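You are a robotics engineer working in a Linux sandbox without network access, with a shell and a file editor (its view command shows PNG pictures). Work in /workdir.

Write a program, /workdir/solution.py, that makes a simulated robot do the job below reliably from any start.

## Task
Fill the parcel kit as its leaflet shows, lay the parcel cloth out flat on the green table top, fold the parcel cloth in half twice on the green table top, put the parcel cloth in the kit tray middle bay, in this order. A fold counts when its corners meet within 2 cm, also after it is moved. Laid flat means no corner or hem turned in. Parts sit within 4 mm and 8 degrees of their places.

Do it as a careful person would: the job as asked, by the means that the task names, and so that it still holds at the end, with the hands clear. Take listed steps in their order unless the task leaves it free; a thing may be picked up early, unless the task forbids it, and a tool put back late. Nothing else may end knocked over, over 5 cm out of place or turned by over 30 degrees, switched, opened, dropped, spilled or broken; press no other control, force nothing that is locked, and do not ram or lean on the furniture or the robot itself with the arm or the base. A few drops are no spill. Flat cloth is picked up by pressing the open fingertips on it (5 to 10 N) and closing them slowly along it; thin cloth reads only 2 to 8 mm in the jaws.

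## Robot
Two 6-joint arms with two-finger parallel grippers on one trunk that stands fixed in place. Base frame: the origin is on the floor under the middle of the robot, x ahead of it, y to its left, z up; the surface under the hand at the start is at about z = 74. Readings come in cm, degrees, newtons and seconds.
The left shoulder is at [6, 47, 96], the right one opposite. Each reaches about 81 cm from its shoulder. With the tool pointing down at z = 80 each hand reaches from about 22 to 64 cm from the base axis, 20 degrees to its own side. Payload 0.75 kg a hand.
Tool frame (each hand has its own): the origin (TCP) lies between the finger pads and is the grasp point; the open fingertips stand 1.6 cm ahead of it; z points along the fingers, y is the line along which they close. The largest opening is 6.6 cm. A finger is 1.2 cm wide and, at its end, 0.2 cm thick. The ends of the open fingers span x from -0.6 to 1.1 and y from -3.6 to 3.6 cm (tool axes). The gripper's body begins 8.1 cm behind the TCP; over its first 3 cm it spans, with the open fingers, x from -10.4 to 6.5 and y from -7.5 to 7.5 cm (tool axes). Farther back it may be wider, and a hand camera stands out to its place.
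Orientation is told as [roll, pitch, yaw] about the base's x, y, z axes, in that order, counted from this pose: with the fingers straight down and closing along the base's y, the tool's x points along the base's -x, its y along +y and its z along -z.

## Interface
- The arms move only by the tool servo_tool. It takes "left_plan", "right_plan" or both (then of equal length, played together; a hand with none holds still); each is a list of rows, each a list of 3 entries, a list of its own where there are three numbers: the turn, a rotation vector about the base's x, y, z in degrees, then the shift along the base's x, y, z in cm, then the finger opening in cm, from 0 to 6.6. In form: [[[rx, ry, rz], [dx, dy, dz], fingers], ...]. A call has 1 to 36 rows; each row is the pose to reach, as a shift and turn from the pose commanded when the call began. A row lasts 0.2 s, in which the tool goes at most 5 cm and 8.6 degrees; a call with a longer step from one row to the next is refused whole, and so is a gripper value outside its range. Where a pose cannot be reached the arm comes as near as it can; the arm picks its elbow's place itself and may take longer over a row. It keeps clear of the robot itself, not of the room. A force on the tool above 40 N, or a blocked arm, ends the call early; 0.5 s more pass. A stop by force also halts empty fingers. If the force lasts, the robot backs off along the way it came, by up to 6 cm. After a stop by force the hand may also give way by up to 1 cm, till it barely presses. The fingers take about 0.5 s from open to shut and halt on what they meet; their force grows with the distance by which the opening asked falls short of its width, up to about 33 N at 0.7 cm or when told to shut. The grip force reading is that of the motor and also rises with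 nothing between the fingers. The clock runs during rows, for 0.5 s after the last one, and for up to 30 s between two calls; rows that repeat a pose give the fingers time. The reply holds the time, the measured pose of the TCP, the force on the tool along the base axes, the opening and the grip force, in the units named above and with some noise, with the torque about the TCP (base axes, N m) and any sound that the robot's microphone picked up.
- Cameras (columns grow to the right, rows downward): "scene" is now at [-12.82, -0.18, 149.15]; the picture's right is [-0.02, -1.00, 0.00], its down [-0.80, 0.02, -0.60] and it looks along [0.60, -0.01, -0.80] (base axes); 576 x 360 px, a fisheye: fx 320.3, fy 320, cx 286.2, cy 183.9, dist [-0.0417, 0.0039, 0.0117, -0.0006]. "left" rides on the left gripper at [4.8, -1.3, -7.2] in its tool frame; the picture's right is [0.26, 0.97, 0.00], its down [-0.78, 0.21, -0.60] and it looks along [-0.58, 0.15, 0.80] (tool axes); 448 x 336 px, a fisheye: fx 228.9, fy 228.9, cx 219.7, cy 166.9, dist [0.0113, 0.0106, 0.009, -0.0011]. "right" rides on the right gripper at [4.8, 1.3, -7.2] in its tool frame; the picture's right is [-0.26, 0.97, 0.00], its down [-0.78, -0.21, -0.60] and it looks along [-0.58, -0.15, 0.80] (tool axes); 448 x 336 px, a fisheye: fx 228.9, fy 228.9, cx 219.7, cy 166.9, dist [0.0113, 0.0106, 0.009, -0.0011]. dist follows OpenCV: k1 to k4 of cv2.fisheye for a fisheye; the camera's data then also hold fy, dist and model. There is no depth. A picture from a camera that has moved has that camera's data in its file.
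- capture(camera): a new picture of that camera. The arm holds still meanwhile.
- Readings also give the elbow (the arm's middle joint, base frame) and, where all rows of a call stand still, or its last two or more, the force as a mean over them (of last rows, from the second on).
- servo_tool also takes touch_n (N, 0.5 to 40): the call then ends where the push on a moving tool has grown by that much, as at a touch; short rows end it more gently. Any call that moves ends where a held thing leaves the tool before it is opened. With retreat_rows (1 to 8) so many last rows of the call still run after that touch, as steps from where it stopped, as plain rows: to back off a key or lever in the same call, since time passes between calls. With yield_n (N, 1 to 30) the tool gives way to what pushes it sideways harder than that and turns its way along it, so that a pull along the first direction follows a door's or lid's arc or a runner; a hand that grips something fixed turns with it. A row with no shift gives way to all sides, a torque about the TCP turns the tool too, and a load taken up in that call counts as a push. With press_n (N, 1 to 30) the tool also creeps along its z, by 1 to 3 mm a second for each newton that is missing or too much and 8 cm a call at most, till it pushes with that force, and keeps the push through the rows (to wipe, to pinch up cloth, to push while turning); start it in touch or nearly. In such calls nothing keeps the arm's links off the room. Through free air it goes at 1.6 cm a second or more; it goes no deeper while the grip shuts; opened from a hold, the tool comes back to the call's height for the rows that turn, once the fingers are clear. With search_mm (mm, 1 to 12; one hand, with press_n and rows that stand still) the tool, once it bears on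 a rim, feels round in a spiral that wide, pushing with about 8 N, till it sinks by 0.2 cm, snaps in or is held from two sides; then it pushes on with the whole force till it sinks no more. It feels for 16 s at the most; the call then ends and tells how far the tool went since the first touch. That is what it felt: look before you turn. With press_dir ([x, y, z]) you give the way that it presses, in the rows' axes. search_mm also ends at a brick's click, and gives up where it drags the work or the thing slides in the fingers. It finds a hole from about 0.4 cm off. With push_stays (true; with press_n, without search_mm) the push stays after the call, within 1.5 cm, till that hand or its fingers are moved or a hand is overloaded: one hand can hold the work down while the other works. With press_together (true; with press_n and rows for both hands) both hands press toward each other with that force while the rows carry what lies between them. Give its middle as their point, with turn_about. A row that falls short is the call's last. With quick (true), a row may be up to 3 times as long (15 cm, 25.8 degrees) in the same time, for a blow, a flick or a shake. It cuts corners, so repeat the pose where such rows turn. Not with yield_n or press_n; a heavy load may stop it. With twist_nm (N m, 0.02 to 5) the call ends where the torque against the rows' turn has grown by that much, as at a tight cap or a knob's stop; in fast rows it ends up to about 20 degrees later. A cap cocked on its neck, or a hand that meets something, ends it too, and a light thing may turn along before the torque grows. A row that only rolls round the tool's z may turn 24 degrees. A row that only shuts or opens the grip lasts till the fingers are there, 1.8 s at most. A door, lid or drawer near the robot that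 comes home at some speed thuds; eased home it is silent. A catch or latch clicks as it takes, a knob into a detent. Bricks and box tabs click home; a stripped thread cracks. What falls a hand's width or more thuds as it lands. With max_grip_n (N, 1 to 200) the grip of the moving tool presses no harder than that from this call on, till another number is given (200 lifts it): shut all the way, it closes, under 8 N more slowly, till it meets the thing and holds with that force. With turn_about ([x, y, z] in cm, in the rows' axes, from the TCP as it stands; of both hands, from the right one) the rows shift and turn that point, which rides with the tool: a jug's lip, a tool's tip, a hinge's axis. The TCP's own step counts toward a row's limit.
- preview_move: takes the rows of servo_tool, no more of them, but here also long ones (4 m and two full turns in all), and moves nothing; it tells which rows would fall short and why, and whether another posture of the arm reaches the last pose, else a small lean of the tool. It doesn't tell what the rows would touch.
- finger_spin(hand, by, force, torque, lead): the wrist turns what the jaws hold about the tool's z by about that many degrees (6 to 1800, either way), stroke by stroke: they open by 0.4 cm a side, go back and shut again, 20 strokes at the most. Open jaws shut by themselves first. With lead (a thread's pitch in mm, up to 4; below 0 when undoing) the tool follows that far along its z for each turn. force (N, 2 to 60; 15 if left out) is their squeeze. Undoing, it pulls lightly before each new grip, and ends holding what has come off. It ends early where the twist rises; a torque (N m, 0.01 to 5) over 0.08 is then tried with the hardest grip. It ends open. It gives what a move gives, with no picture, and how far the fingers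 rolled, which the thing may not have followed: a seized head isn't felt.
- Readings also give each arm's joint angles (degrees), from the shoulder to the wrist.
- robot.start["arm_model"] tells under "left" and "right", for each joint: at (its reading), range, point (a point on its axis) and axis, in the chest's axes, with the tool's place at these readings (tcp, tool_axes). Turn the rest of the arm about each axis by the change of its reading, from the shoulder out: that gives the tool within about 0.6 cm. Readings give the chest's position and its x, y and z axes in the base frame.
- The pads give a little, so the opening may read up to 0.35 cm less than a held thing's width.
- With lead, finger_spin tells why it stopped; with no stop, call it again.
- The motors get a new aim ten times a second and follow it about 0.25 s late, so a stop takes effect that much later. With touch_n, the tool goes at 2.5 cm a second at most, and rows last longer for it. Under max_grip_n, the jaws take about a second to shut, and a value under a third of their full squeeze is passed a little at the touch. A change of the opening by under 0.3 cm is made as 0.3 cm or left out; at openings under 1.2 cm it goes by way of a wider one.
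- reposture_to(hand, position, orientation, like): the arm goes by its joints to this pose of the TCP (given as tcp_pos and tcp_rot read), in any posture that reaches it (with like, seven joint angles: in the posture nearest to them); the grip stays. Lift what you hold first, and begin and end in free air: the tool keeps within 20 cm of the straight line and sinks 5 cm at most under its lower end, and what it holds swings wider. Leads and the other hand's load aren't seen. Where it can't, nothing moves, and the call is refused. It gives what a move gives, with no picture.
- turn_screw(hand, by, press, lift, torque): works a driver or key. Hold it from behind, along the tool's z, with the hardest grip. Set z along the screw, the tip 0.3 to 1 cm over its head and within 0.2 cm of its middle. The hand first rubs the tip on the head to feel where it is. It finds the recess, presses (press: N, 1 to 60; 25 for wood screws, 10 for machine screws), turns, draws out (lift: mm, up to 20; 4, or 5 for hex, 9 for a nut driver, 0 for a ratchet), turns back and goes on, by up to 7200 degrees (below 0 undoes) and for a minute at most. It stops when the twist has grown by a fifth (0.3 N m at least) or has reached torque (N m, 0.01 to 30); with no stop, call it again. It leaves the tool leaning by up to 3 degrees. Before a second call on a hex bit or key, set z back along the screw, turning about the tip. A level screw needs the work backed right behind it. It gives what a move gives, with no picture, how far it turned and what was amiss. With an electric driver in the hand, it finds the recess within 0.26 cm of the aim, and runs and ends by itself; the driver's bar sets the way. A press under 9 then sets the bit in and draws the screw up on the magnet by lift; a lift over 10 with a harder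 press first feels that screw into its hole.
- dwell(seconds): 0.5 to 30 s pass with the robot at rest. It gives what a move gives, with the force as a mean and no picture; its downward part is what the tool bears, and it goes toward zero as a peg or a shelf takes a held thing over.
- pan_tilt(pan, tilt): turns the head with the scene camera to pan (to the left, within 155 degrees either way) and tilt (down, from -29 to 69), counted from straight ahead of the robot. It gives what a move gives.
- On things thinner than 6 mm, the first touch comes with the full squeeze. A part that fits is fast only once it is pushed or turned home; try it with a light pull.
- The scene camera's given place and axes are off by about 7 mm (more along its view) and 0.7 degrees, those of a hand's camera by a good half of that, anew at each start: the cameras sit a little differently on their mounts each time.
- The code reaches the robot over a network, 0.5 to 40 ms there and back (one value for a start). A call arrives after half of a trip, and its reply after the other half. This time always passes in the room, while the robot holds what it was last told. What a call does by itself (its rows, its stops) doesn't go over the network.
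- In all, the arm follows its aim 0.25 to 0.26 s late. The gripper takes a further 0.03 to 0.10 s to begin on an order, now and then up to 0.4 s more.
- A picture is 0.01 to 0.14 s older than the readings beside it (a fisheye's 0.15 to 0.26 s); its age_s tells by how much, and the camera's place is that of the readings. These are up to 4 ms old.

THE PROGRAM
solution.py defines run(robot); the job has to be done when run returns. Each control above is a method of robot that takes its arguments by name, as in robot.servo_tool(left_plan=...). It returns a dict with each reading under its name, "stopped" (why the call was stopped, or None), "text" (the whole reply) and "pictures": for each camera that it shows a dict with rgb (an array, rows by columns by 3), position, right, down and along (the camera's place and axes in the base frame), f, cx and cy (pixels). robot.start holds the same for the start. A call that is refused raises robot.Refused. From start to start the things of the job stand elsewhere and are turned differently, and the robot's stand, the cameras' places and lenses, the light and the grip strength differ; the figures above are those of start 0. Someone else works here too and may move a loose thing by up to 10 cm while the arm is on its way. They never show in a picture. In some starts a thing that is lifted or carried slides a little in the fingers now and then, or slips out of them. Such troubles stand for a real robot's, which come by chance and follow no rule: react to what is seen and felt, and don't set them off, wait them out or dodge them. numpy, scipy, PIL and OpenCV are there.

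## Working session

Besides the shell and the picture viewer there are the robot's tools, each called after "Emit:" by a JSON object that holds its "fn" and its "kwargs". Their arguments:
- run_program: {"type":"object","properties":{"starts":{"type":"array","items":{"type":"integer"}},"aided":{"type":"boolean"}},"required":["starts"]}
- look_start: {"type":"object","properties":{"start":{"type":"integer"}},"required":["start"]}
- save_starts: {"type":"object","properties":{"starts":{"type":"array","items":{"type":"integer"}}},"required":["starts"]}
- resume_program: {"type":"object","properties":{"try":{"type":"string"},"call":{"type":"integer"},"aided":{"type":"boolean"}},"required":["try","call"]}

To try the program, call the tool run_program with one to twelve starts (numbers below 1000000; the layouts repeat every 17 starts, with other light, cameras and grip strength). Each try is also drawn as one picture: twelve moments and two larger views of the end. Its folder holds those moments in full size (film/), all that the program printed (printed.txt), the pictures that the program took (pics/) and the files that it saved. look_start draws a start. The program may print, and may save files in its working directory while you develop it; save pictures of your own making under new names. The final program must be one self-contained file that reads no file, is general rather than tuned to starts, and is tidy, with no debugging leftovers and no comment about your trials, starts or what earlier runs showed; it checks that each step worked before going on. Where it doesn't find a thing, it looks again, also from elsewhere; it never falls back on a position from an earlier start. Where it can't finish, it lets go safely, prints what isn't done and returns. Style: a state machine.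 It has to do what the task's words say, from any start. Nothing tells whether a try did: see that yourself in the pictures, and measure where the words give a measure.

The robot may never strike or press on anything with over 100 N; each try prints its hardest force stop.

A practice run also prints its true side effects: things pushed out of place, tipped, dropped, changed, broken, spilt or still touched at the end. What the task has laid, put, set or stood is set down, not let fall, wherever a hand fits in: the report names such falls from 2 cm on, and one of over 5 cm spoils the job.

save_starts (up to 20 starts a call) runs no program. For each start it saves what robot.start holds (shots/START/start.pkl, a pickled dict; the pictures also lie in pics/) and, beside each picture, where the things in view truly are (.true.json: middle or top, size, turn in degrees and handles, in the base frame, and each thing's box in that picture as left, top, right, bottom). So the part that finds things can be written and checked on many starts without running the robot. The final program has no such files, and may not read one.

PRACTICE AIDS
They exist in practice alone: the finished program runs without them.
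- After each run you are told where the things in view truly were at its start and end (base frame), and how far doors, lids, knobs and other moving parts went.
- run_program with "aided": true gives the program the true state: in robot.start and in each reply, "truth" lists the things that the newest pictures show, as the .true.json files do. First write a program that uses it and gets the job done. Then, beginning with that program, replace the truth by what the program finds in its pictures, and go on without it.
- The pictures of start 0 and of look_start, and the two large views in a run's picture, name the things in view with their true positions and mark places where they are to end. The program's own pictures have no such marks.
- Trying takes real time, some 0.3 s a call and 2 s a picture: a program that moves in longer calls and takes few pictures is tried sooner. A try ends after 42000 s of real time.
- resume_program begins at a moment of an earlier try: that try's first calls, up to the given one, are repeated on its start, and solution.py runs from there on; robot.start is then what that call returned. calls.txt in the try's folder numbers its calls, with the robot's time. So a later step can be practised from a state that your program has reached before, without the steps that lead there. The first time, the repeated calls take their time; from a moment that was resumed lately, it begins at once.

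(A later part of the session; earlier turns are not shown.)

```bash
cd /workdir && cat src/h_cloth.py
```

```text
# ---------------------------------------------------------------- laying out, folding and stowing the cloth

class Cloth:
    """Spreads the cloth by its corners, folds it twice, and lays it in the tray.

    It is folded from far to near, then from right to left, so its four corners end at the near left.
    """

    SIZES = ((SHORT, LONG), (LONG, SHORT / 2), (LONG / 2, SHORT / 2))
    BACKS, SIDES = (X, -Y), (Y, -X)
    DUTIES = ("the cloth is not laid flat", "its first fold is not made", "its second fold is not made",
              "it is not in the middle bay")

    def __init__(self, rig, finder):
        self.rig, self.finder = rig, finder
        self.hands = Hands(rig, finder.cloth)
        self.outline = self.expected = None
        self.lengthwise = self.tail = self.opposite = None
        self.rounds = self.folds = self.misses = self.stage = 0

    @property
    def board(self):
        """Where the leaflet begins, behind the place for the cloth."""
        return apply(self.finder.leaflet.T, [[0, -LEAFLET.WIDTH / 2, 0], [0, 8, 0]])[:, 0].min()

    @property
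    def wall(self):
        """Where the tray begins, to the right of the place for the cloth."""
        return apply(self.finder.tray.T, TRAY.pieces()[0])[:, 1].max()

    # ------------------------------------------------------------ looking

    def picture(self, arm=None):
        view = self.rig.picture(arm)
        for thing in (self.finder.leaflet, self.finder.tray):
            for piece in thing.shape.pieces():
                view.hide(apply(thing.T, piece), 2)
        dbg.view(self, view)  # DBG
        return view

    def seen(self, *views):
        return Outline(views, self.finder.front)

    def look(self):
        """Looks at the cloth from both sides, and again wherever its border was hidden."""
        rig, finder = self.rig, self.finder
        points, self.expected = self.expected, None
        for arm in rig.arms:
            arm.grip = OPEN
        if points is None:
            rig.park(*rig.arms)
            finder.overview()
            points = self.seen(self.picture()).rim[::10]
        middle, views = points.mean(0), []
        wanted = {arm: points[np.sign(arm.shoulder[1]) * (points - middle)[:, 1] > -3] for arm in rig.arms}
        for distance in (36, 30, 38):
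            goals = {arm: rig.viewpoint(arm, on_table((own.min(0) + own.max(0)) / 2), distance,
                                        pitches=(-15, -30, -45, 0), points=on_table(own)) for arm, own in wanted.items()}
            goals = {arm: T for arm, T in goals.items() if T is not None}
            crowded = len(goals) == 2 and apart(*(arm.balls(T, OPEN) for arm, T in goals.items())) < 4
            for group in [{arm: T} for arm, T in goals.items()] if crowded else [goals]:
                rig.go_all(({rig.other(arm): rig.other(arm).park for arm in group} if crowded else {}) | group)
                views += [self.picture(arm) for arm in group]
            scene = self.picture()
            self.outline = self.seen(scene, *views)
            hidden = self.outline.rim[~self.outline.sure]
            if len(hidden) < 12:
                break
            hidden = hidden[norm(hidden - hidden[len(hidden) // 2]) < 15]
            wanted = {min(rig.arms, key=lambda arm: norm(arm.shoulder[:2] - hidden.mean(0))): hidden}
        finder.cloth.shape, finder.cloth.T = Heap(self.outline.chart, self.outline.mask), np.eye(4)
        dbg.outline(self, [scene] + views)  # DBG

    def approach(self, grabs, poses):
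        """Brings the hands over their pinches, makes sure that the cloth still lies as it did, and gives what they see."""
        self.hands.hover({arm: shifted(T, -grabs[arm].draw) for arm, T in poses.items()},
                         {arm: grab.opening for arm, grab in grabs.items()})
        now = self.seen(*map(self.picture, grabs))
        inner = cv2.erode(np.uint8(self.outline.mask), np.ones((7, 7))) > 0
        gone = (inner & (now.seen > 0) & (now.values < 0.2)).sum() * Outline.STEP ** 2
        log('gone', gone)  # DBG
        if gone > 15:
            raise Retry("the cloth has been moved")
        return now

    def left_behind(self, arm, ear):
        """Whether a layer still lies at an ear that this hand has lifted."""
        view = self.picture(arm)
        points = ear.start + mesh(np.linspace(-0.5, 2, 8), np.linspace(-0.5, 2, 8)) @ (ear.along, ear.across)
        share = (sample(view.covered(), view.pixel(points)) * view.sees(points)).mean()
        log('behind', share, view.sees(points).mean()); dbg.shots(self, 'peek'); share = dbg.behind(ear.tip, self.folds, share)  # DBG
        return share > 0.3

    def inspect(self):
        """Tells the step that the cloth is ready for."""
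        self.look()
        margins = ((1.2, 2.4), (2.2, 3.5), (2.8, 3.5))[self.folds]
        fault = self.outline.fault(self.SIZES[self.folds], *margins, self.folds == 0)
        if fault and self.folds and dbg.V.get('go on'): log('FAULT', fault); fault = None  # DBG
        if fault:
            print(f"the cloth is not {'folded well' if self.folds else 'flat'} yet: {fault}")
            self.folds = self.misses = 0
        self.stage = 0 if fault else self.folds + 1
        return "spread" if fault else "fold" if self.folds < 2 else "stow"

    # ------------------------------------------------------------ spreading

    def pairs(self):
        """Pairs of corners, the most promising first."""
        found = []
        for a, b in itertools.combinations(self.outline.corners()[:7], 2):
            line = b.point - a.point
            value = (0.12 + a.score) * (0.12 + b.score)
            if max(abs(wrap(a.inward - heading(line))), abs(wrap(b.inward - heading(-line)))) < 25:
                value *= 0.35
            elif self.outline.hem(a.point, b.point) > 0.85 and norm(line) > 22:
                value *= 5 if norm(line) > 36 else 2.5
            if self.lengthwise is not None and abs(wrap(heading(line) - self.lengthwise, 180)) < 20:
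                value *= 3
            if self.opposite is not None:
                held = sum(norm(self.opposite - c.point).min() < 8 for c in (a, b))
                value *= 0.05 if held != 1 else 4 if norm(line) > 35 else 1
            if self.tail is not None:
                value *= 1.25 ** sum((c.point - self.outline.middle) @ self.tail > 4 for c in (a, b))
            if 17 < norm(line) < LONG + 2.5:
                found.append((value, a, b))
        return sorted(found, key=lambda entry: -entry[0])

    @staticmethod
    def corner_grab(corner):
        return Grab(corner.point + 2.3 * turn(2, corner.inward)[:, 0], corner.inward + 90, dbg.V.get('corner opening', 4.2),
                    slack=30 if corner.score > 0.2 else 45)

    def lift_plan(self, corners):
        """The grabs that bring two corners up side by side, and to which side the cloth will trail from them."""
        left, right = self.rig.arms
        grabs = {arm: self.corner_grab(corner) for arm, corner in corners.items()}
        line, middle = grabs[left].point - grabs[right].point, (grabs[left].point + grabs[right].point) / 2
        body = sum(c.score * turn(2, c.inward)[:, 0] for c in corners.values()) + 0.02 * (self.outline.middle - middle)
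        sense, swivel = np.sign(np.cross(body, line)[2]), wrap(90 - heading(line))
        shares = np.array([0, 0.33, 0.66, 1])
        centres = middle + shares[:, None] * (on_table((36, 6)) - middle) + (7 + 25 * shares[:, None]) * Z
        for arm, side in ((left, 1), (right, -1)):
            spin = np.clip(wrap(90 - 90 * sense - 45 * side * sense - corners[arm].inward - swivel), -50, 50)
            grabs[arm].stops = [*(centres + side * 0.46 * turn(2, shares * swivel) @ line),
                                on_table((35 - 12 * sense, 9 + 18 * side), 1)]
            grabs[arm].spins = np.r_[shares, 1] * (swivel + spin)
        return grabs, sense

    def choose(self):
        """The best pair of corners that the hands can take: grabs, plan and side; None if there is none."""
        left, right = self.rig.arms
        pairs, ease, options = self.pairs(), {}, []
        for value, a, b in pairs:
            for corners in ({left: a, right: b}, {left: b, right: a}):
                for key in corners.items():
                    if key not in ease:
                        ease[key] = self.hands.ease(key[0], self.corner_grab(key[1]))
                if unit(corners[left].point - corners[right].point)[1] > -0.45 and value > 0.18 * pairs[0][0]:
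                    options.append((sum(ease[key] for key in corners.items()) / 4 - np.log(value), corners))
        for cost, corners in sorted(options, key=lambda entry: entry[0])[:4]:
            if np.isfinite(cost):
                grabs, sense = self.lift_plan(corners)
                effort, plan = self.hands.plan(grabs)
                log('pair', cost, effort, sense, [(a.name, c.point[:2], c.inward, c.score) for a, c in corners.items()])  # DBG
                if plan:
                    return grabs, plan, sense
        return None

    def hang(self, tips):
        """How far the cloth hangs down from the hand on whose side it is shorter."""
        view, lengths = self.picture(), []
        for tip, other in (tips, tips[::-1]):
            drops = np.arange(45, 15, -0.5)
            points = tip + np.arange(0, 5)[:, None, None] * unit(other - tip) - drops[:, None] * Z
            covered = (sample(view.covered(), view.pixel(points)) * view.sees(points)).mean(0) > 0.3
            lengths.append(drops[covered.argmax()] if covered.any() else SHORT - 2.3)
        log('hang', lengths)  # DBG
        return np.clip(min(lengths), 22, LONG - 1)

    def spread(self):
        """Lifts two corners, stretches the cloth between them and lays it down trailing."""
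        hands = self.hands
        self.rounds += 1
        choice = self.choose()
        if not choice or self.rounds % 6 == 0:
            return "fetch"
        grabs, plan, sense = choice
        self.approach(grabs, plan[0])
        hands.take(grabs, plan[0], dict.fromkeys(grabs, 0.12))
        self.finder.cloth.T = None
        hands.carry(plan[1:-1], 2.5)
        self.lay_out(hands.stretch(plan[-2]), sense)
        return "inspect"

    def lay_out(self, span, sense):
        """Lays down the cloth that hangs between the hands, trailing from them along x with this sense."""
        rig, hands, front = self.rig, self.hands, self.finder.front
        sides = dict(zip(rig.arms, (Y, -Y)))
        long_side = 32.5 < span < 40
        length = SHORT - 3 if span < 40 else 23.0
        if span <= 32.5:
            hands.carry(hands.onward({arm: [on_table((35, 4), 44) + span / 2 * side] for arm, side in sides.items()}), 2.5)
            length = self.hang([apply(arm.tcp, PAD) for arm in rig.arms])
        depth = min(length + 3, SHORT)
        near = np.clip(self.board - SHORT - 4.4, front + 1.3, max(22, front + 1.3)) + (SHORT - depth) / 2
        drag = 3.0 if sense > 0 else np.clip(near - 18.8, 1, 3)
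        for back, aside in itertools.product((0, 1.5, 3.5), (0, -2.5, 3)):
            middle = on_table((near + depth / 2, max(9.3 if span > 32.5 else 6, self.wall + 8 + span / 2) + aside))
            end = middle - sense * (depth / 2 - 3 - back) * X
            way = trailing(end, sense * X, length, drag, length + 3 - depth)
            draws = {arm: 1.5 * (sense * X - side) for arm, side in sides.items()}
            landings = {arm: Grab(end + span / 2 * side - draws[arm], upright_yaw(arm.tcp) + 90, 4.6, draws[arm], 30)
                        for arm, side in sides.items()}
            plan = hands.onward({arm: way + span / 2 * side for arm, side in sides.items()}, landings)
            if plan:
                break
        log('lay', span, sense, near, length, back, aside, plan and list(plan[-1].values()))  # DBG
        hands.lay(landings, plan)
        self.tail, self.opposite = sense * X, end + np.outer((0.5, -0.5), span * Y) if span >= 40 else None
        self.lengthwise = 90 if long_side else 0 if length > 35 and span > 22 else None
        self.expect(middle, X * depth, Y * max(span + 6, 34))

    def expect(self, middle, one, other):
        """Notes a rectangle as the place where the cloth should now be."""
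        shares = mesh(*[np.linspace(-0.54, 0.54, 7)] * 2)
        points = (middle + shares[np.abs(shares).max(1) > 0.5] @ (one, other))[:, :2]
        self.expected = np.maximum(points, (self.finder.front + 0.8, -np.inf))

    def fetch(self):
        """Brings the cloth within reach of both hands, or shakes it up, by taking it with one."""
        rig, hands, options = self.rig, self.hands, []
        middle, shake = self.outline.middle, self.rounds % 6 == 0
        for corner, arm in itertools.product(self.outline.corners()[:7], rig.arms):
            grab = self.corner_grab(corner)
            lead = unit(on_table((36, 3)) - middle)
            end = on_table((36, 3), 1) + 9 * lead
            grab.stops = [grab.point + 6 * Z, *([on_table((33, 3 - 8 * arm.sign), 44)] * shake), end + 6 * Z, end]
            grab.spins = np.zeros(len(grab.stops))
            options.append((hands.ease(arm, grab) / 3 - 3 * unit(corner.point - middle) @ lead - corner.score, arm, grab))
        for _, arm, grab in sorted(options, key=lambda entry: entry[0])[:6]:
            plan = hands.plan({arm: grab})[1]
            if plan:
                log('fetch', arm.name, grab.point, grab.stops[-1])  # DBG
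                self.approach({arm: grab}, plan[0])
                hands.take({arm: grab}, plan[0], {arm: 0.12})
                self.finder.cloth.T = self.lengthwise = self.tail = self.opposite = None
                hands.carry(plan[1:], 2.5)
                hands.release([arm])
                return "inspect"
        raise Retry("no hand reaches the cloth")

    def put_down(self):
        """After a mishap: lowers what the hands still hold onto the middle of the table, and frees them."""
        rig, hands = self.rig, self.hands
        arms, self.expected = hands.holding, None
        for arm in rig.arms:
            if arm not in arms:
                rig.fingers({arm: max(arm.width, 3.0)})
                rig.rise(arm)
        if len(arms) == 1:
            rig.park(rig.other(arms[0]))
        tips = np.array([apply(arm.tcp, PAD) for arm in arms])
        if arms and (tips[:, 2].max() > TABLE + 4 or tips[:, 1].max() < self.wall):
            middle, height = tips.mean(0), tips[:, 2].max() - TABLE
            offsets = (tips - middle) * (1, 1, 0)
            offsets *= 15 / max(15, norm(offsets[0]))
            lifts = [on_table(middle, 36), on_table((38, 2), 36)] * int(middle[1] < self.wall + 5)
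            for x, y in ((29, 6), (33, 9), (27, 0), (36, 3)):
                way = np.array((lifts or [on_table((42, y), min(height, 36))])
                               + [on_table((x + 7, y), min(height, 36) / 2 + 1), on_table((x, y), 1)])
                plan = hands.onward({arm: way + offset for arm, offset in zip(arms, offsets)})
                if plan:
                    hands.carry(plan)
                    break
            self.lengthwise = self.tail = self.opposite = None
        if arms:
            hands.release(arms)

    # ------------------------------------------------------------ folding

    def ears(self, tips, along, angles):
        """Each hand's ear at the two corners of an end, from which the cloth lies along; the left hand's come first."""
        across = unit(tips[0] - tips[1])
        along = np.cross(across, Z) * np.sign(np.cross(across, Z) @ along)
        if self.folds and dbg.V.get('single') and angles[1] is None: return {self.rig.left: Ear(tips[0], along, -across, 0, (1.1, dbg.V['single']))}  # DBG
        return {arm: Ear(tip, along, inward, angle, [(0.8, 1.1)[self.folds]] * 2)
                for arm, tip, inward, angle in zip(self.rig.arms, tips, (-across, across), angles)}

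    def fold_grabs(self, tips, angles, tail):
        """The grabs that lift the corners at tips, draw the other end to tail, and carry the corners over to it."""
        back, length = self.BACKS[self.folds], self.SIZES[self.folds][0]
        opening = min(OPEN, dbg.V.get('openings', (4.4, 5.5))[self.folds] + 0.5 * self.misses)
        ears, targets, grabs = self.ears(tips, -back, angles), self.ears(tail, back, angles), {}
        for arm, ear in ears.items():
            grab, end = ear.pinch(opening), targets[arm].at(opening)
            hem = (end - targets[arm].tip) @ back
            free = length / 2 - hem
            way = np.array([(free + 0.3, free + 0.16 * (length - hem)), (free + 0.3, free + 0.7), (5.5, 6.5)])
            grab.stops = np.vstack([grab.shut + 3 * ear.along + 6 * Z, end + way @ (back, Z)])
            grab.spins = wrap(heading(-targets[arm].way) - grab.closing) * np.array([0.25, 0.5, 0.5, 0.5])
            grab.landing, grabs[arm] = targets[arm].brush(opening, 2 + 2 * self.folds), grab
        return grabs

    def fold_ways(self):
        """Ways to fold, each with what speaks against it: the corners to lift, their ears' angles, the tail's place."""
        quad, back, side = self.outline.quad(), self.BACKS[self.folds], self.SIDES[self.folds]
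        sides, (length, width) = np.roll(quad, -1, 0) - quad, self.SIZES[self.folds]
        for k in range(4):
            tip = self.outline.tip(quad[k], unit(sides[k]), -unit(sides[k - 1]), 5, 1.8)
            quad[k] = quad[k] if tip is None else tip
        order = np.argsort(-quad @ back)
        tips, start = np.array(sorted(quad[order[:2]], key=lambda tip: -tip @ side)), quad[order[2:]].mean(0)
        if abs(norm(tips[0] - tips[1]) - width) > 4 or abs(unit(tips[0] - tips[1]) @ back) > 0.4:
            return
        if self.folds:
            places = [(start[0], y) for y in (6, 3, 9, 0) if y - length / 2 > self.wall + 2]
        else:
            places = [(max(x, start[0] + 1), start[1]) for x in (29.5, 27.5, 31.5)]
        ends = np.outer((0.5, -0.5), min(width, norm(tips[0] - tips[1])) * side)
        if self.folds and dbg.V.get('single'): yield 0, tips, (0, None), np.array(sorted(quad[order[2:]], key=lambda tip: -tip @ side)); return  # DBG
        angles = dbg.V.get('angles', ((45, 25, 0), (0, 20)))[self.folds]
        for choice in itertools.product(enumerate(angles), enumerate(angles), enumerate(places)):
            ranks, (left, right, place) = zip(*choice)
            yield np.dot(ranks, (2.5, 2.5, 1.2)), tips, (left, right), on_table(place) + ends

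    def corner_near(self, views, guess, along, across, reach):
        """The corner with edges in these directions that the views show within reach of a guess; else nan."""
        try:
            now = Outline(views, self.finder.front, guess)
        except Retry:
            return guess * np.nan
        rim = on_table(now.rim[now.sure & (norm(now.rim - guess[:2]) < reach)])
        point = rim[(rim @ (along + across)).argmin()] if len(rim) else guess
        tip = now.tip(point, along, across, 4.5, 1.2)
        log('corner', guess[:2], point[:2], tip)  # DBG
        return tip if tip is not None and norm(tip - point) < 1.5 else guess * np.nan

    def tail_corners(self, guesses, reach):
        """The tail's corners, near these guesses, while the hands hold up the other end; and how many are seen."""
        arms, back, across = self.hands.holding, self.BACKS[self.folds], unit(guesses[0] - guesses[1])
        away = np.mean([apply(arm.tcp, PAD) for arm in arms], 0) - guesses.mean(0)
        hem = guesses + away - (away @ across) * across
        sheet = np.vstack([hem - 1.5 * back, hem + 2.5 * back, hem + 2.5 * Z])
        views = [self.picture(arm) for arm in (*arms, None)]
        for view in views:
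            view.hide(np.vstack([sheet, on_table(sheet)]), 2)
        moves = np.array([self.corner_near(views, guess, back, inward, reach)
                          for guess, inward in zip(guesses, (-across, across))]) - guesses
        dbg.status('tail'); [dbg.snap('tail%d' % k, v, [guesses + np.nan_to_num(moves)]) for k, v in enumerate(views)]  # DBG
        known = np.isfinite(moves).all(1, keepdims=True)
        return guesses + np.where(known, moves, np.nansum(moves, 0)), known.sum()

    def fold(self):
        """Lifts one end by its corners, draws the other within reach of both hands, and lays the corners on its corners."""
        rig, hands, back, best = self.rig, self.hands, self.BACKS[self.folds], (np.inf,)
        for drawback, *way in sorted(self.fold_ways(), key=lambda way: way[0]):
            if best[0] > drawback + 5:
                cost, plan = hands.plan(self.fold_grabs(*way))
                log('fold way', way[0][:, :2].round(1).tolist(), way[1], way[2].mean(0)[:2], cost)  # DBG
                best = min(best, (cost + drawback, plan, *way), key=lambda entry: entry[0])
        if len(best) == 1:
            print("the hands do not reach an end of the cloth")
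            self.folds = 0
            return "spread"
        _, plan, tips, angles, tail = best
        log('fold plan', angles, tail.mean(0)[:2], [list(p.values()) for p in (plan[0], plan[-1])])  # DBG
        planned = self.fold_grabs(tips, angles, tail)
        now = self.approach(planned, plan[0])
        for k, ear in enumerate(self.ears(tips, -back, angles).values()):
            tip = now.tip(ear.tip, ear.along, ear.across, 4, 1.2)
            log('hover tip', tips[k][:2], tip)  # DBG
            tips[k] = tips[k] if tip is None else tip
        dbg.status('before fold')  # DBG
        ears, grabs = self.ears(tips, -back, angles), self.fold_grabs(tips, angles, tail)
        poses = {arm: shifted(T, grabs[arm].shut - planned[arm].shut) for arm, T in plan[0].items()}
        hands.take(grabs, poses, {rig.left: (0.12, 0.3)[self.folds], rig.right: 0.12}, 10 + self.folds)
        pads = {arm: contact(T) for arm, T in poses.items()}
        wider = {arm: (grabs[arm].opening - planned[arm].opening) * ear.way for arm, ear in ears.items()}
        stops = [{arm: shifted(T, wider[arm]) @ pose(PAD - pads[arm]) for arm, T in stop.items()} for stop in plan[1:-1]]
        hands.carry(stops[:1])
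        if self.folds and self.left_behind(rig.left, ears[rig.left]):
            return self.put_back(grabs, {arm: shifted(T, wider[arm]) for arm, T in poses.items()})
        self.finder.cloth.T = None
        hands.carry(stops[1:3], 1.6)
        tips = self.near_tail(tail, stops[3])
        brushes = {arm: ear.brush(grabs[arm].opening - 0.2, 2 + 2 * self.folds)
                   for arm, ear in self.ears(tips, back, angles).items()}
        plan = hands.onward(dict.fromkeys(brushes, ()), brushes)
        log('close', tips[:, :2].round(2).tolist(), plan and list(plan[-1].values()))  # DBG
        if not plan:
            raise Retry("the hands do not reach the corners of the tail")
        hands.flip(brushes, plan[0], pads)
        self.smooth(tips, angles)
        self.folds, self.misses = self.folds + 1, 0
        return "inspect"

    def near_tail(self, tail, stop):
        """Carries the held end on to this stop just short of the tail, and gives the tail's corners."""
        tips, seen = self.tail_corners(tail, 6)
        self.hands.carry([{arm: shifted(T, (tips - tail).mean(0)) for arm, T in stop.items()}], 1.5, free=True)
        tips, again = self.tail_corners(tips, 2.5 if seen else 6)
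        if not seen + again or abs(norm(tips[0] - tips[1]) - self.SIZES[self.folds][1]) > 2.5:
            raise Retry("the corners of the tail are not seen")
        return tips

    def smooth(self, tips, angles):
        """Wipes the corners and the hem that have been laid over onto these tips."""
        back, length = self.BACKS[self.folds], self.SIZES[self.folds][0]
        if angles[1] is None: self.hands.wipe([self.ears(tips, back, angles)[self.rig.left].wipe()]); angles = (30, 30); self.hands.wipe([e.wipe(7.3) for e in self.ears(tips, back, angles).values()])  # DBG
        ears = self.ears(tips, back, angles).values()
        self.hands.wipe([ear.wipe() for ear in ears])
        if not self.folds:
            self.hands.wipe([Ear(ear.tip, ear.along, ear.across, 0, (0.8, 12)).wipe() for ear in ears])
        self.expect(tips.mean(0) + length / 4 * back, length / 2 * back, tips[0] - tips[1])

    def put_back(self, grabs, poses):
        """Undoes pinches that have left a layer behind."""
        print("a layer of the cloth was left behind")
        self.hands.lay(grabs, [poses])
        self.expected, self.misses = self.outline.rim[::10], self.misses + 1
        return "inspect"

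    # ------------------------------------------------------------ stowing

    def stow(self):
        """Takes the packet with one finger on its four corners, which keeps them together, and trails it into the bay."""
        rig, hands, finder, arm = self.rig, self.hands, self.finder, self.rig.right
        quad = self.outline.quad()
        finder.follow(finder.tray, rig.picture())
        k = (quad @ sum(self.BACKS)).argmin()
        corner, middle = quad[k], quad.mean(0)
        across, along = unit(np.array(sorted((quad[k - 1] - corner, quad[k - 3] - corner), key=norm)))
        angles = dbg.V.get('stow', (40, 15, 70))
        options = []
        for number, sense in itertools.product(range(len(angles)), (1, -1)):
            ear = Ear(corner, along, across, angles[(self.misses + number) % len(angles)], (1.6, 1.6))
            grab = ear.pinch(OPEN, -1)
            swivel = wrap(heading(sense * finder.tray.T[:, 0]) - heading(along))
            R, away = turn(2, swivel), unit(middle - grab.shut)
            hang = ((quad - ear.at(OPEN)) @ away).max()
            place = apply(finder.tray.T, (TRAY.FLOOR + 0.2) * Z) + R @ (grab.point - middle)
            grab.landing = Grab(place, grab.closing + swivel, OPEN, R @ grab.draw)
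            way = trailing(grab.landing.shut, R @ away, hang, 4)
            high = [on_table(point, hang + 14) for point in (middle, (middle + way[0]) / 2, way[0])]
            grab.stops = np.array([grab.shut + 6 * away + 8 * Z, grab.shut + 7 * away + (hang + 5) * Z, *high, *way])
            grab.spins = swivel * np.r_[0, 0, 0.2, 0.6, np.ones(len(way) + 1)]
            cost, plan = hands.plan({arm: grab})
            log('stow way', number, sense, cost)  # DBG
            options.append((cost + 6 * number + abs(swivel) / 180, plan, {arm: grab}, ear))
        _, plan, grabs, ear = min(options, key=lambda entry: entry[0])
        if not plan:
            raise Retry("the right hand cannot take the packet to the tray")
        log('stow', corner, grabs[arm].point, grabs[arm].closing, [plan[0][arm], plan[-1][arm]])  # DBG
        self.approach(grabs, plan[0])
        hands.take(grabs, plan[0], {arm: 0.4}, 12)
        hands.carry(plan[1:2])
        if self.left_behind(arm, ear):
            return self.put_back(grabs, plan[0])
        finder.cloth.T = None
        hands.carry(plan[2:7])
        dbg.shots(self, 'hanging')  # DBG
        hands.lay({arm: grabs[arm].landing}, plan[7:])
        return "check"

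    def check(self):
        """Looks whether the packet lies in the middle bay, inside its walls."""
        rig, tray = self.rig, self.finder.tray
        floor = apply(tray.T, mesh(np.linspace(-7, 7, 15), np.linspace(-5, 5, 11), [TRAY.FLOOR + 1]))
        walls = apply(tray.T, TRAY.lines[np.abs(TRAY.lines[:, 1]) < 10, :3])
        goal = rig.viewpoint(rig.right, pos(tray.T), 28, pitches=(-30, -15, -45, 0), points=walls)
        if goal is not None:
            rig.go(rig.right, goal)
        view = rig.picture(rig.right)
        filled, covered = ((sample(view.share("cloth", "white", "tinted"), view.pixel(points)) > 0.5)[view.sees(points)]
                           for points in (floor, walls))
        log('check', filled.sum(), len(filled), covered.sum(), len(covered)); dbg.view(self, view, 'check'); dbg.status('stowed')  # DBG
        if filled.sum() < 0.4 * len(filled) + 1:
            raise Retry("the packet is not in the middle bay")
        self.stage = len(self.DUTIES)
        return "finish"
```

```bash
cd /workdir && cat dev/m.py | head -30; ls runs/016_start51/dbg | tail -40; cat src/z_job.py; cat src/e_outline.py
```

```text
# usage: m.py run cols scale pattern...   montage of dbg pictures
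import sys,glob; sys.path.insert(0,'/workdir/dev')
from cam import *
run,cols,scale=sys.argv[1],int(sys.argv[2]),float(sys.argv[3])
fs=[f for p in sys.argv[4:] for f in sorted(glob.glob(f'/workdir/runs/{run}/{p}' if '/' in p else f'/workdir/runs/{run}/dbg/*{p}*'))]
mont([np.array(Image.open(f).convert('RGB')) for f in fs],cols,'/workdir/pics/a.png',scale,[f.split('/')[-3][-8:]+' '+f.split('/')[-1] for f in fs]);print(len(fs))
0580_wiped-scene.jpg
0583_v-left.jpg
0584_v-right.jpg
0585_top.jpg
0585_v-scene.jpg
0587_v-right.jpg
0593_pinched-right.jpg
0600_v-scene.jpg
0602_v-left.jpg
0603_v-right.jpg
0604_top.jpg
0604_v-scene.jpg
0607_v-left.jpg
0608_v-right.jpg
0614_pinched-left.jpg
0615_pinched-right.jpg
0619_v-scene.jpg
0626_v-scene.jpg
0628_v-left.jpg
0629_v-right.jpg
0630_top.jpg
0630_v-scene.jpg
0633_v-left.jpg
0634_v-right.jpg
0643_pinched-left.jpg
0644_pinched-right.jpg
0648_v-scene.jpg
0656_v-scene.jpg
0658_v-left.jpg
0659_v-right.jpg
0660_top.jpg
0660_v-scene.jpg
0663_v-left.jpg
0664_v-right.jpg
0670_pinched-left.jpg
0671_pinched-right.jpg
0681_v-scene.jpg
0684_landing-left.jpg
0685_landing-right.jpg
0686_landing-scene.jpg
# ---------------------------------------------------------------- the job

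class Job:
    """The state machine. Each state gives the name of the next one."""

    PATIENCE = {"kit": 20, "cloth": 46}

    def __init__(self, robot):
        self.rig = Rig(robot)
        self.finder = Finder(self.rig)
        self.kit = Kit(self.rig, self.finder)
        self.cloth = Cloth(self.rig, self.finder)
        self.calibrated = False
        self.views = []

    @property
    def carrier(self):
        return next((arm for arm in self.rig.arms[::-1] if arm.load), None)

    @property
    def progress(self):
        return sum(slot.thing is not None for slot in self.kit.slots) + self.cloth.stage

    def wake(self):
        rig = self.rig
        rig.call("pan_tilt", pan=-3, tilt=52)
        rig.must({arm: arm.line(arm.tcp, pose(pos(arm.tcp) * (0, 1, 0) + (28, 0, 106), DOWN)) for arm in rig.arms})
        rig.park(*rig.arms)
        return "calibrate"

    def calibrate(self):
        self.finder.overview()
        snap('scene', self.finder.scene)  # DBG
        self.views = self.finder.calibrate()
        self.calibrated = True
        return "survey"

    def survey(self):
        self.finder.look_around(self.views)
        for t in self.finder.parts: log(t.shape.name, t.T, dbg.truth(t) if t.T is not None else '')  # DBG
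        self.views = []
        return "take"

    def take(self):
        return self.kit.take() if self.kit.slot else "inspect"

    def pass_on(self):
        self.kit.pass_block()
        return "seat"

    def set_down(self):
        self.kit.set_down(self.carrier)
        return "take"

    def seat(self):
        self.kit.seat()
        return "take"

    def inspect(self):
        return self.cloth.inspect()

    def spread(self):
        return self.cloth.spread()

    def fetch(self):
        return self.cloth.fetch()

    def fold(self):
        return self.cloth.fold()

    def stow(self):
        return self.cloth.stow()

    def check(self):
        return self.cloth.check()

    def regain(self):
        """Lays down whatever of the cloth the hands still hold."""
        self.cloth.put_down()
        return "inspect"

    def recover(self):
        """Frees the hands, looks at everything anew, and goes back to the step that is due."""
        rig, finder, kit = self.rig, self.finder, self.kit
        for arm in rig.arms[::-1]:
            if arm.load and not holds(arm, arm.load.shape):
                if rig.other(arm).load is None:
                    arm.load.T = arm.tcp @ arm.held
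                    finder.lose(arm.load)
                arm.load = None
        if rig.left.load and rig.right.load:
            kit.let_go(rig.left, OPEN, 8)
        for arm in rig.arms:
            if not arm.load and arm.grip < 1:
                rig.fingers({arm: OPEN})
            rig.rise(arm)
        if not self.calibrated:
            rig.park(*rig.arms)
            return "calibrate"
        if not self.carrier:
            kit.check_slot()
        rig.park(*rig.arms)
        tray = finder.tray.T
        finder.refresh(finder.overview())
        snap('recover', finder.scene)  # DBG
        if not self.carrier:
            finder.look_around([finder.scene], (False, True), finder.trace)
            return "take"
        moved = norm(pos(finder.tray.T) - pos(tray)) > 1
        return "seat" if moved and self.carrier is rig.right and self.carrier.load.standing else "set down"

    def give_up(self):
        """Puts down what the hands hold, and tells what is left to do."""
        left = [f"the {slot.shape.name} is not in its place" for slot in self.kit.slots if not slot.thing]
        print("Not done:", "; ".join(left + list(Cloth.DUTIES[self.cloth.stage:])))
        for arm in self.rig.arms[::-1]:
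            if arm.load:
                self.kit.abandon(arm)
        if not self.kit.slot:
            self.cloth.put_down()
        return "finish"

    def finish(self):
        for arm in self.rig.arms:
            self.rig.rise(arm)
        self.rig.park(*self.rig.arms)
        return "done"

    STATES = {"wake": wake, "calibrate": calibrate, "survey": survey, "take": take, "pass on": pass_on,
              "set down": set_down, "seat": seat, "recover": recover, "inspect": inspect, "spread": spread,
              "fetch": fetch, "fold": fold, "stow": stow, "check": check, "regain": regain,
              "give up": give_up, "finish": finish}

    def run(self, state="wake"):
        best, idle = self.progress, 0
        while state != "done":
            dbg.mark(self, state, globals())  # DBG
            try:
                state = self.STATES[state](self)
            except Retry as problem:
                print(f"{state}: {problem}")
                log('RETRY', problem)  # DBG
                state = {"give up": "finish", "finish": "done"}.get(state, "recover" if self.kit.slot else "regain")
            best, idle = max(best, self.progress), 0 if self.progress > best else idle + 1
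            if idle >= self.PATIENCE["kit" if self.kit.slot else "cloth"] and state not in ("finish", "done"):
                state = "give up"


def run(robot):
    if (again := dbg.resumed(robot, globals())): return again[0].run(again[1])  # DBG
    Job(robot).run()
# ---------------------------------------------------------------- seeing the cloth

LONG, SHORT = 41.5, 29.1


class Corner:
    """A tip of the cloth's outline, the heading into the cloth there, and how like a free corner it is."""

    def __init__(self, point, inward, score):
        self.point, self.inward, self.score = on_table(point), inward, score


class Outline:
    """What some views show of the cloth on the table, or of its part about a spot."""

    STEP = 0.2

    def __init__(self, views, front, spot=None):
        low, high = ((0, -48), (front + 58, 40)) if spot is None else (spot[:2] - 10, spot[:2] + 10)
        chart = self.chart = Chart((max(low[0], front + 0.3), low[1]), high, self.STEP)
        total, weights = 0, 1e-6
        for view in views:
            values, seen = chart.draw(view, view.covered(), TABLE + 0.15)
            weight = seen * (view.lens[0] / norm(on_table(chart.xy) - view.eye)) ** 2 * (4 - 3 * values)
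            total, weights = total + weight * values, weights + weight
        self.values, self.seen = np.float32(total / weights), np.uint8(weights > 1e-3)
        self.mask = largest(cv2.morphologyEx(np.uint8(self.values > 0.5), cv2.MORPH_OPEN, np.ones((3, 3))), 3)
        self.area = self.mask.sum() * self.STEP ** 2
        if self.area < (25 if spot is None else 5):
            raise Retry("the cloth is not in view")
        cells = cv2.findContours(np.uint8(self.mask), cv2.RETR_EXTERNAL, cv2.CHAIN_APPROX_NONE)[0][0][:, 0, ::-1]
        rim = chart.place(np.vstack([cells, cells[:1]]))
        arcs = np.r_[0, np.cumsum(norm(np.diff(rim, axis=0)))]
        rim = np.stack([np.interp(np.arange(0, arcs[-1], self.STEP), arcs, column) for column in rim.T], -1)
        self.rim = sum(np.roll(rim, k, 0) for k in (-1, 0, 1)) / 3
        self.sure = self.at(cv2.erode(self.seen, np.ones((5, 5)), borderValue=0), self.rim) > 0
        self.middle = on_table(chart.xy[self.mask].mean(0))

    def at(self, image, points):
        return sample(image, self.chart.cell(points)[..., ::-1])

    def corners(self):
        """The tips of the outline, the likeliest corners first."""
        rim, count = self.rim, len(self.rim)
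        sides, bows, straights, gaps = [], [], [], []
        for sense in (1, -1):
            arcs = rim[(np.arange(count)[:, None] + sense * np.arange(4, 50)) % count]
            side = unit(arcs[:, 12:17].mean(1) - arcs[:, :3].mean(1))
            across = side[:, ::-1] * (1, -1)
            offsets = np.abs(((arcs - arcs[:, :3].mean(1)[:, None]) * across[:, None]).sum(-1))
            sides.append(side)
            bows.append(offsets[:, :18].max(1))
            straights.append(np.cumprod(offsets < 0.3 + 0.015 * np.arange(46), 1).mean(1))
            gaps.append(((rim - arcs[:, :3].mean(1)) * across).sum(-1))
        angles = np.degrees(np.arccos(np.clip((sides[0] * sides[1]).sum(-1), -1, 1)))
        inward = unit(sides[0] + sides[1])
        scores = (np.exp(-0.5 * ((angles - 88) / 16) ** 2) / (1 + (np.hypot(*bows) / 0.45) ** 2)
                  / (1 + (np.hypot(*gaps) / 0.35) ** 2) * (0.3 + 0.7 * np.sqrt(straights[0] * straights[1])))
        scores = np.maximum(scores * (0.12 + 0.88 * self.sure), 0.04 * (1 - angles / 160))
        scores *= self.at(np.uint8(self.mask), rim + 1.5 * inward) > 0
        corners = []
        while scores.max() > 0.005:
            k = scores.argmax()
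            corners.append(Corner(rim[k] - 0.15 * inward[k], heading(inward[k]), scores[k]))
            scores[norm(rim - rim[k]) < 3] = 0
        return corners

    def border(self, a, b, shares, reach):
        """How far the border lies to the right of the line from a to b, at these shares of it; nan where unseen."""
        steps = np.linspace(-reach, reach, 81)
        points = (a + shares[:, None] * (b - a))[:, None] + steps[:, None] * np.cross(unit(b - a), Z)
        values = self.at(self.values, points)
        inside = np.minimum.accumulate(np.maximum.accumulate(values[:, ::-1], 1)[:, ::-1], 1)
        known = (self.at(self.seen, points) > 0).all(1) & (inside[:, 0] > 0.9) & (inside[:, -1] < 0.1)
        return np.where(known, reach * (2 * inside.mean(1) - 1), np.nan)

    def tip(self, corner, one, other, span, reach):
        """Where the two edges meet that leave about this corner in these directions; None if they are not seen."""
        shares = np.linspace(0.1, 1, 28)
        for reach in (reach, 0.7):
            moves = []
            for along, inward in ((one, other), (other, one)):
                ends = (corner, corner + span * along)
                line = (*ends, shares) if np.cross(along, inward)[2] > 0 else (*ends[::-1], 1 - shares)
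                moves.append(straight(shares, self.border(*line, reach))[0] * inward)
            corner = corner - sum(moves)
            if np.isnan(corner).any():
                return None
        return corner

    def hem(self, a, b):
        """The share of the straight way from a to b that runs along the rim."""
        return (norm(np.linspace(a, b, 25)[:, None, :2] - self.rim).min(1) < 1.2).mean()

    def quad(self):
        """The corners, anticlockwise, at which the outline's four straight sides meet."""
        corners = on_table(cv2.boxPoints(cv2.minAreaRect(np.float32(self.rim))))
        corners = corners[np.argsort(heading(corners - corners.mean(0)))]
        shares = np.linspace(0.12, 0.88, 30)
        for reach in (2.0, 0.8):
            lines = []
            for a, b in zip(corners, np.roll(corners, -1, 0)):
                ends = straight(shares, self.border(a, b, shares, reach))
                a, b = np.array([a, b]) + np.nan_to_num(ends)[:, None] * np.cross(unit(b - a), Z)
                lines.append(np.cross([*a[:2], 1], [*b[:2], 1]))
            meets = np.cross(np.roll(lines, 1, 0), lines)
            corners = on_table(meets[:, :2] / meets[:, 2:])
        return corners

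    def fault(self, size, over, under, flat):
        """What keeps the outline from being a rectangle of this size, within these margins; None if nothing."""
        quad = self.quad()
        sides = norm(np.roll(quad, -1, 0) - quad)
        misses = sides - np.tile(sorted(size, reverse=bool(sides[0] > sides[1])), 2)
        polygon = np.float32(quad[:, :2])
        depths = np.array([cv2.pointPolygonTest(polygon, point, True) for point in self.rim[self.sure].tolist()])
        clear = norm(self.rim[self.sure][:, None] - polygon).min(1) > 4
        sharp = [corner.point for corner in self.corners() if corner.score > 0.06]
        tips = [min((norm(point - corner) for point in sharp), default=np.inf) for corner in quad]
        log('shape', sides, 'area', self.area / np.prod(size), cv2.contourArea(polygon) / np.prod(size), 'depths', depths.min(), depths[clear].max(), 'tips', tips, 'sure', self.sure.mean())  # DBG
        if misses.max() > over or misses.min() < -under:
            return f"it measures {sides[::2].mean():.1f} by {sides[1::2].mean():.1f} cm"
        if max(-depths.min(), depths[clear].max()) > (1.6 if flat else 2.5):
            return "a side is not straight"
        if flat and max(tips) > 1.8:
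            return "a corner is turned in"
        if flat and cv2.contourArea(polygon) < 0.945 * np.prod(size):
            return "it is wrinkled"
        return None


def straight(shares, values):
    """The values at shares 0 and 1 of a straight line through the known values, outliers left aside."""
    known = np.isfinite(values)
    if known.sum() < 4:
        return np.full(2, np.nan)
    factors, values = np.stack([1 - shares, shares], -1)[known], values[known]
    ends = np.full(2, np.median(values))
    for scale in (0.6, 0.3, 0.2, 0.2):
        weights = 1 / (1 + ((values - factors @ ends) / scale) ** 2)
        ends = np.linalg.solve(factors.T * weights @ factors + 0.02 * np.array([[1, -1], [-1, 1]]), factors.T @ (weights * values))
    return ends
```

```bash
cd /workdir && ls runs/016_start51/dbg | grep -E '^05[2-8]' | tr '\n' ' '; python3 dev/m.py 016_start51 3 1.0 '05[3-6]*landing' '05[3-6]*opened' '05[3-7]*skimmed'; grep -n -A70 'STATE fold' runs/016_start51/log.txt | cut -c1-260 | head -90
```

```text
0520_v-left.jpg 0521_v-right.jpg 0522_v-scene.jpg 0524_v-right.jpg 0525_v-scene.jpg 0527_v-right.jpg 0528_top.jpg 0528_v-scene.jpg 0530_v-left.jpg 0531_v-right.jpg 0537_pinched-left.jpg 0538_pinched-right.jpg 0541_v-left.jpg 0542_v-right.jpg 0543_tail0.jpg 0543_tail1.jpg 0543_tail2.jpg 0543_v-scene.jpg 0545_v-left.jpg 0546_v-right.jpg 0547_tail0.jpg 0547_tail1.jpg 0547_tail2.jpg 0547_v-scene.jpg 0549_landing-left.jpg 0550_landing-right.jpg 0551_landing-scene.jpg 0553_opened-left.jpg 0554_opened-right.jpg 0555_opened-scene.jpg 0558_skimmed-left.jpg 0559_skimmed-right.jpg 0560_skimmed-scene.jpg 0567_wiped-left.jpg 0568_wiped-right.jpg 0569_wiped-scene.jpg 0578_wiped-left.jpg 0579_wiped-right.jpg 0580_wiped-scene.jpg 0583_v-left.jpg 0584_v-right.jpg 0585_top.jpg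 0585_v-scene.jpg 0587_v-right.jpg 9
467:[528 1002] STATE fold CHECKPOINT 528 47.01 -10.19 1001.70
468-[528 1002] fold way ((49.60 28.30) (47.90 -11.40)) (45 45) [29.5  10.64] 1.38
469-[528 1002] fold plan (45 45) [29.5  10.64] ((P(45.70 24.40 75.60|x 132.5|z 0.000 0.000 -1.000) P(44.34 -7.13 75.60|x -137.5|z 0.000 0.000 -1.000)) (P(33.23 26.42 76.36|x 45.0|z 0.000 0.000 -1.000) P(33.23 -5.14 76.36|x -45.0|z 0.000 0.000 -1.000)))
470-[531 1007] gone 0.00
471-[531 1007] hover tip [49.6  28.32] None
472-[531 1007] hover tip [ 47.9  -11.37] [ 48.34 -11.28  74.  ]
473-[531 1007] TRUE before fold ((20.89 31.51 74.70) (48.71 29.00 74.10) (47.88 -11.21 74.80) (18.56 -9.10 74.60)) open 0.98 top 75.40 d01 27.9 d32 29.4 d03 40.7 d12 40.2 max 50.5
474-[532 1009] learn: outlier right [ 0.09  0.29 -0.68 -0.17  0.66  0.28]
475-[534 1012] pressed (([ 0.08 -0.08  0.23] [ 2.1 -0.3 15.2] 0.05 -0.35) ([0.02 0.01 0.05] [3.2 3.2 9.5] 0.11 -0.45))
476-[535 1015] stroked (([0.34 0.31 0.28] [ 7.6 -1.2  4.2] 0.24) ([ 0.62 -0.55  0.09] [-0.6 -5.6 10.3] 0.22))
477-[536 1017] lifted 0 ((left 4.40 0.22) (right 4.40 0.22))
478-[538 1017] TRUE pinched ((21.20 30.81 74.70) (45.43 26.38 74.50) (45.16 -7.83 75.90) (19.57 -9.80 74.60)) open 0.93 top 78.00 d01 24.6 d32 25.7 d03 40.6 d12 34.2 max 45.5
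479-[538 1017] widths (0.22 0.22) ([46.18 24.54 77.65] [45.52 -7.43 77.76])
480-[543 1022] corner [29.5  30.51] [27.81 31.78] [27.4  31.99 74.  ]
481-[543 1022] corner [29.5  -9.22] [26.68 -8.55] [26.81 -8.55 74.  ]
482-[543 1022] TRUE tail ((27.49 31.76 74.70) (45.22 27.98 83.80) (44.24 -5.33 85.10) (27.16 -8.55 74.60)) open 0.62 top 87.40 d01 20.3 d32 20.3 d03 40.3 d12 33.3 max 42.0
483-[547 1024] corner [27.4  31.99] [27.57 31.62] [27.36 31.8  74.  ]
484-[547 1024] corner [26.81 -8.55] [26.67 -7.91] [26.71 -8.2  74.  ]
485-[547 1024] TRUE tail ((27.49 31.76 74.70) (37.51 29.02 79.10) (36.53 -4.28 80.30) (27.26 -8.55 74.60)) open 0.48 top 82.50 d01 11.3 d32 11.7 d03 40.3 d12 33.3 max 40.3
486-[547 1024] close ((27.36 31.80) (26.71 -8.20)) (P(30.89 27.79 76.36|x 44.1|z 0.000 0.000 -1.000) P(30.37 -4.31 76.36|x -45.9|z 0.000 0.000 -1.000))
487-[548 1028] landed ([-0.09 -0.18 -0.04] [-0.13  0.22  0.14])
488-[551 1028] TRUE landing ((27.79 31.76 74.80) (33.32 27.70 74.30) (30.73 -4.22 74.60) (26.76 -8.25 74.60)) open 0.45 top 76.80 d01 6.9 d32 5.7 d03 40.0 d12 32.0 max 40.0
489-[551 1028] widths (0.24 0.22) ([30.8  27.61 76.32] [30.23 -4.09 76.5 ])
490-[555 1035] TRUE opened ((27.79 31.66 74.80) (33.92 27.10 74.30) (31.53 -4.12 75.40) (26.56 -8.15 74.70)) open 0.47 top 76.60 d01 7.7 d32 6.4 d03 39.8 d12 31.3 max 39.8
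491-[555 1035] widths (2.19 2.18) ([30.94 27.76 76.24] [30.28 -4.3  76.21])
492-[560 1040] TRUE skimmed ((27.21 28.35 74.60) (27.51 28.16 75.90) (22.35 -7.38 77.50) (23.18 -11.67 74.40)) open 0.49 top 77.50 d01 1.3 d32 5.4 d03 40.2 d12 35.9 max 40.2
493-[560 1040] widths (2.19 2.18) ([27.26 31.71 82.68] [26.58 -8.33 82.49])
494-[560 1040] wipe (left right) (P(30.98 27.69 75.60|x 44.1|z -0.018 0.019 -1.000) P(30.47 -4.21 75.60|x -45.9|z -0.019 -0.018 -1.000))
495-[563 1046] pressed (([ 0.07 -0.09  0.24] [ 2.9 -1.5 15.7] -1.20 -0.07) ([0.1  0.14 0.2 ] [-0.6  0.4  9. ] 1.24 -0.10))
496-[564 1051] stroked (([ 0.17 -0.16  0.27] [ 3.9 -3.7  2.5] 6.59) ([0.09 0.   0.2 ] [ 5.5  6.3 -0.6] 6.59))
497-[569 1055] TRUE wiped ((27.51 28.26 74.60) (27.71 28.06 75.70) (21.26 -9.09 76.90) (23.18 -12.17 74.20)) open 0.51 top 76.90 d01 1.1 d32 4.5 d03 40.7 d12 37.7 max 40.7
498-[569 1055] widths (6.58 6.58) ([29.22 29.61 82.74] [28.19 -6.5  82.61])
499-[569 1055] wipe (left right) (P(32.31 19.78 75.64|x -90.8|z -0.027 -0.069 -0.997) P(32.06 4.33 75.84|x -91.4|z -0.021 0.276 -0.961))
500-[574 1070] pressed (([-0.05 -0.04  0.19] [ 0.8 -0.6 14.5] 1.62 4.10) ([-0.18  0.06  0.17] [-1.8 -1.2  9.4] 1.76 -15.92))
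501-[575 1075] stroked (([ 0.3  -0.03  0.18] [ 4.7 -3.   1.9] 6.59) ([ 0.35 -0.16  0.16] [4.6 8.  2.3] 6.59))
502-[580 1078] TRUE wiped ((28.11 28.16 74.60) (28.22 27.86 75.70) (21.17 -9.39 76.80) (23.28 -12.17 74.20)) open 0.51 top 76.80 d01 1.1 d32 4.4 d03 40.6 d12 37.9 max 40.6
503-[580 1078] widths (6.59 6.59) ([29.47 19.59 82.69] [29.05  4.25 82.73])
504-[580 1078] did fold min 96.57
505-[580 1078] STATE inspect CHECKPOINT 580 29.84 4.05 1078.50
506-[580 1078] route: tight -1.87 [2.52 8.73] P(29.47 19.59 82.69|x -90.2|z -0.018 -0.077 -0.997) P(24.08 23.78 99.56|x 180.0|z 0.259 0.000 -0.966)
507-[585 1086] TRUE look ((28.11 28.16 74.60) (28.22 27.86 75.70) (21.17 -9.39 76.80) (23.28 -12.17 74.20)) open 0.51 top 76.80 d01 1.1 d32 4.4 d03 40.6 d12 37.9 max 40.6
508-[585 1086] shape [16.01 42.41 15.1  41.72] area 1.06 1.08 depths -1.39 0.72 tips (2.99 0.15 0.96 1.03) sure 1.00
509-[585 1086] did inspect min 96.91
510:[585 1086] STATE fold CHECKPOINT 585 23.97 -9.72 1086.00
511-[585 1086] fold way ((18.80 -11.10) (36.60 -15.20)) (0 0) [35.38  6.  ] inf
512-[585 1086] fold way ((18.80 -11.10) (36.60 -15.20)) (0 0) [35.38  9.  ] inf
513-[585 1086] fold way ((18.80 -11.10) (36.60 -15.20)) (0 20) [35.38  6.  ] inf
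514-[585 1086] fold way ((18.80 -11.10) (36.60 -15.20)) (20 0) [35.38  6.  ] inf
515-[585 1086] fold way ((18.80 -11.10) (36.60 -15.20)) (0 20) [35.38  9.  ] inf
516-[585 1086] fold way ((18.80 -11.10) (36.60 -15.20)) (20 0) [35.38  9.  ] inf
517-[585 1086] fold way ((18.80 -11.10) (36.60 -15.20)) (20 20) [35.38  6.  ] inf
518-[585 1086] fold way ((18.80 -11.10) (36.60 -15.20)) (20 20) [35.38  9.  ] inf
519-[585 1086] did fold min 96.93
520-[585 1086] STATE spread CHECKPOINT 585 23.97 -9.72 1086.00
521-[585 1086] pair -1.90 0.86 -1.00 ((left [41.91 27.31] -139.54 0.78) (right [ 36.49 -14.66] 124.55 0.47))
522-[585 1086] did spread min 96.97
523-[585 1086] STATE fetch CHECKPOINT 585 23.97 -9.72 1086.00
524-[585 1086] fetch right [ 35.18 -12.77  74.  ] [42.48 -3.25 75.  ]
525-[587 1096] gone 0.16
526-[590 1100] pressed (([-0.   -0.04  0.05] [ 3.1  3.3 14.2] 0.11 11.94))
527-[591 1103] stroked (([-0.36  0.02  0.07] [ 0.4  1.3 15.8] 0.24))
528-[592 1105] lifted 0 ((right 4.20 0.22))
529-[593 1105] TRUE pinched ((28.22 27.86 74.60) (28.32 27.66 75.70) (21.38 -11.69 74.30) (23.89 -12.97 74.10)) open 0.51 top 77.10 d01 1.1 d32 2.8 d03 41.1 d12 40.0 max 41.1
530-[593 1105] widths (6.59 0.22) ([ 24.05  57.98 106.2 ] [ 34.92 -12.99  77.6 ])
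531-[597 1122] did fetch min 100.41
532-[597 1122] STATE inspect CHECKPOINT 597 25.00 -3.85 1122.20
533-[599 1128] slab kit tray 54 0.19 P(33.56 -32.95 76.78|x 0.1|z 0.001 -0.004 1.000)
534-[604 1134] TRUE look ((30.44 -6.22 74.10) (26.33 -3.45 75.00) (43.62 -2.44 74.30) (44.99 1.67 74.10)) open 0.17 top 80.60 d01 5.0 d32 4.3 d03 16.6 d12 17.3 max 19.4
535-[604 1134] shape [17.96 14.63 20.47 16.39] area 0.17 0.25 depths -0.36 7.11 tips (0.76 7.33 7.33 5.45) sure 1.00
536-[604 1134] did inspect min 100.89
537-[604 1134] STATE spread CHECKPOINT 604 42.35 -12.54 1134.10
538-[604 1134] pair 3.47 2.94 1.00 ((left [34.22  8.62] -113.92 0.15) (right [29.27 -8.52] 65.84 0.24))
539-[608 1146] gone 0.00
540-[611 1151] pressed (([ 0.04 -0.12  0.3 ] [ 0.5  1.5 13.4] 0.33 -19.84) ([0.08 0.21 0.19] [ 0.4  1.5 11.6] -0.18 12.33))
541-[612 1159] stroked (([ 0.17 -0.27  0.31] [ 0.7  0.5 11.7] 0.42) ([0.15 0.18 0.23] [ 0.1  0.7 12.9] 0.37))
542-[613 1160] lifted 0 ((left 4.20 0.35) (right 4.20 0.24))
543-[615 1160] TRUE pinched ((30.64 -6.12 74.10) (27.13 -3.55 75.10) (43.42 -2.54 74.30) (44.99 1.67 74.10)) open 0.16 top 80.90 d01 4.5 d32 4.5 d03 16.3 d12 16.3 max 18.6
544-[615 1160] widths (0.35 0.24) ([33.36  5.72 77.91] [30.58 -5.98 77.57])
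545-[619 1168] hang (19.00 26.80)
546-[619 1168] lay 13.12 1.00 21.25 22.00 3.50 3 None
547-[619 1168] RETRY the hands cannot carry the cloth that way
548-[619 1168] STATE regain CHECKPOINT 619 35.04 -3.79 1167.60
549-[622 1181] did regain min 107.93
550-[622 1181] STATE inspect CHECKPOINT 622 29.40 -1.10 1181.00
551-[625 1190] slab kit tray 53 0.18 P(33.05 -27.06 77.48|x 0.1|z 0.004 -0.003 1.000)
552-[630 1196] TRUE look ((37.03 11.12 74.10) (31.04 9.78 74.20) (33.82 -3.10 74.70) (36.97 4.32 74.10)) open 0.20 top 80.50 d01 6.1 d32 8.1 d03 6.8 d12 13.2 max 14.6
553-[630 1196] shape [13.87 21.86 15.99 21.96] area 0.20 0.27 depths -0.43 5.07 tips (3.51 4.10 5.99 2.58) sure 1.00
554-[630 1196] did inspect min 108.59
555-[630 1196] STATE spread CHECKPOINT 630 34.71 -4.87 1196.10
556-[630 1196] pair 2.95 1.81 1.00 ((left [27.93 19.94] -78.18 0.13) (right [27.71 -2.52] 57.06 0.11))
```

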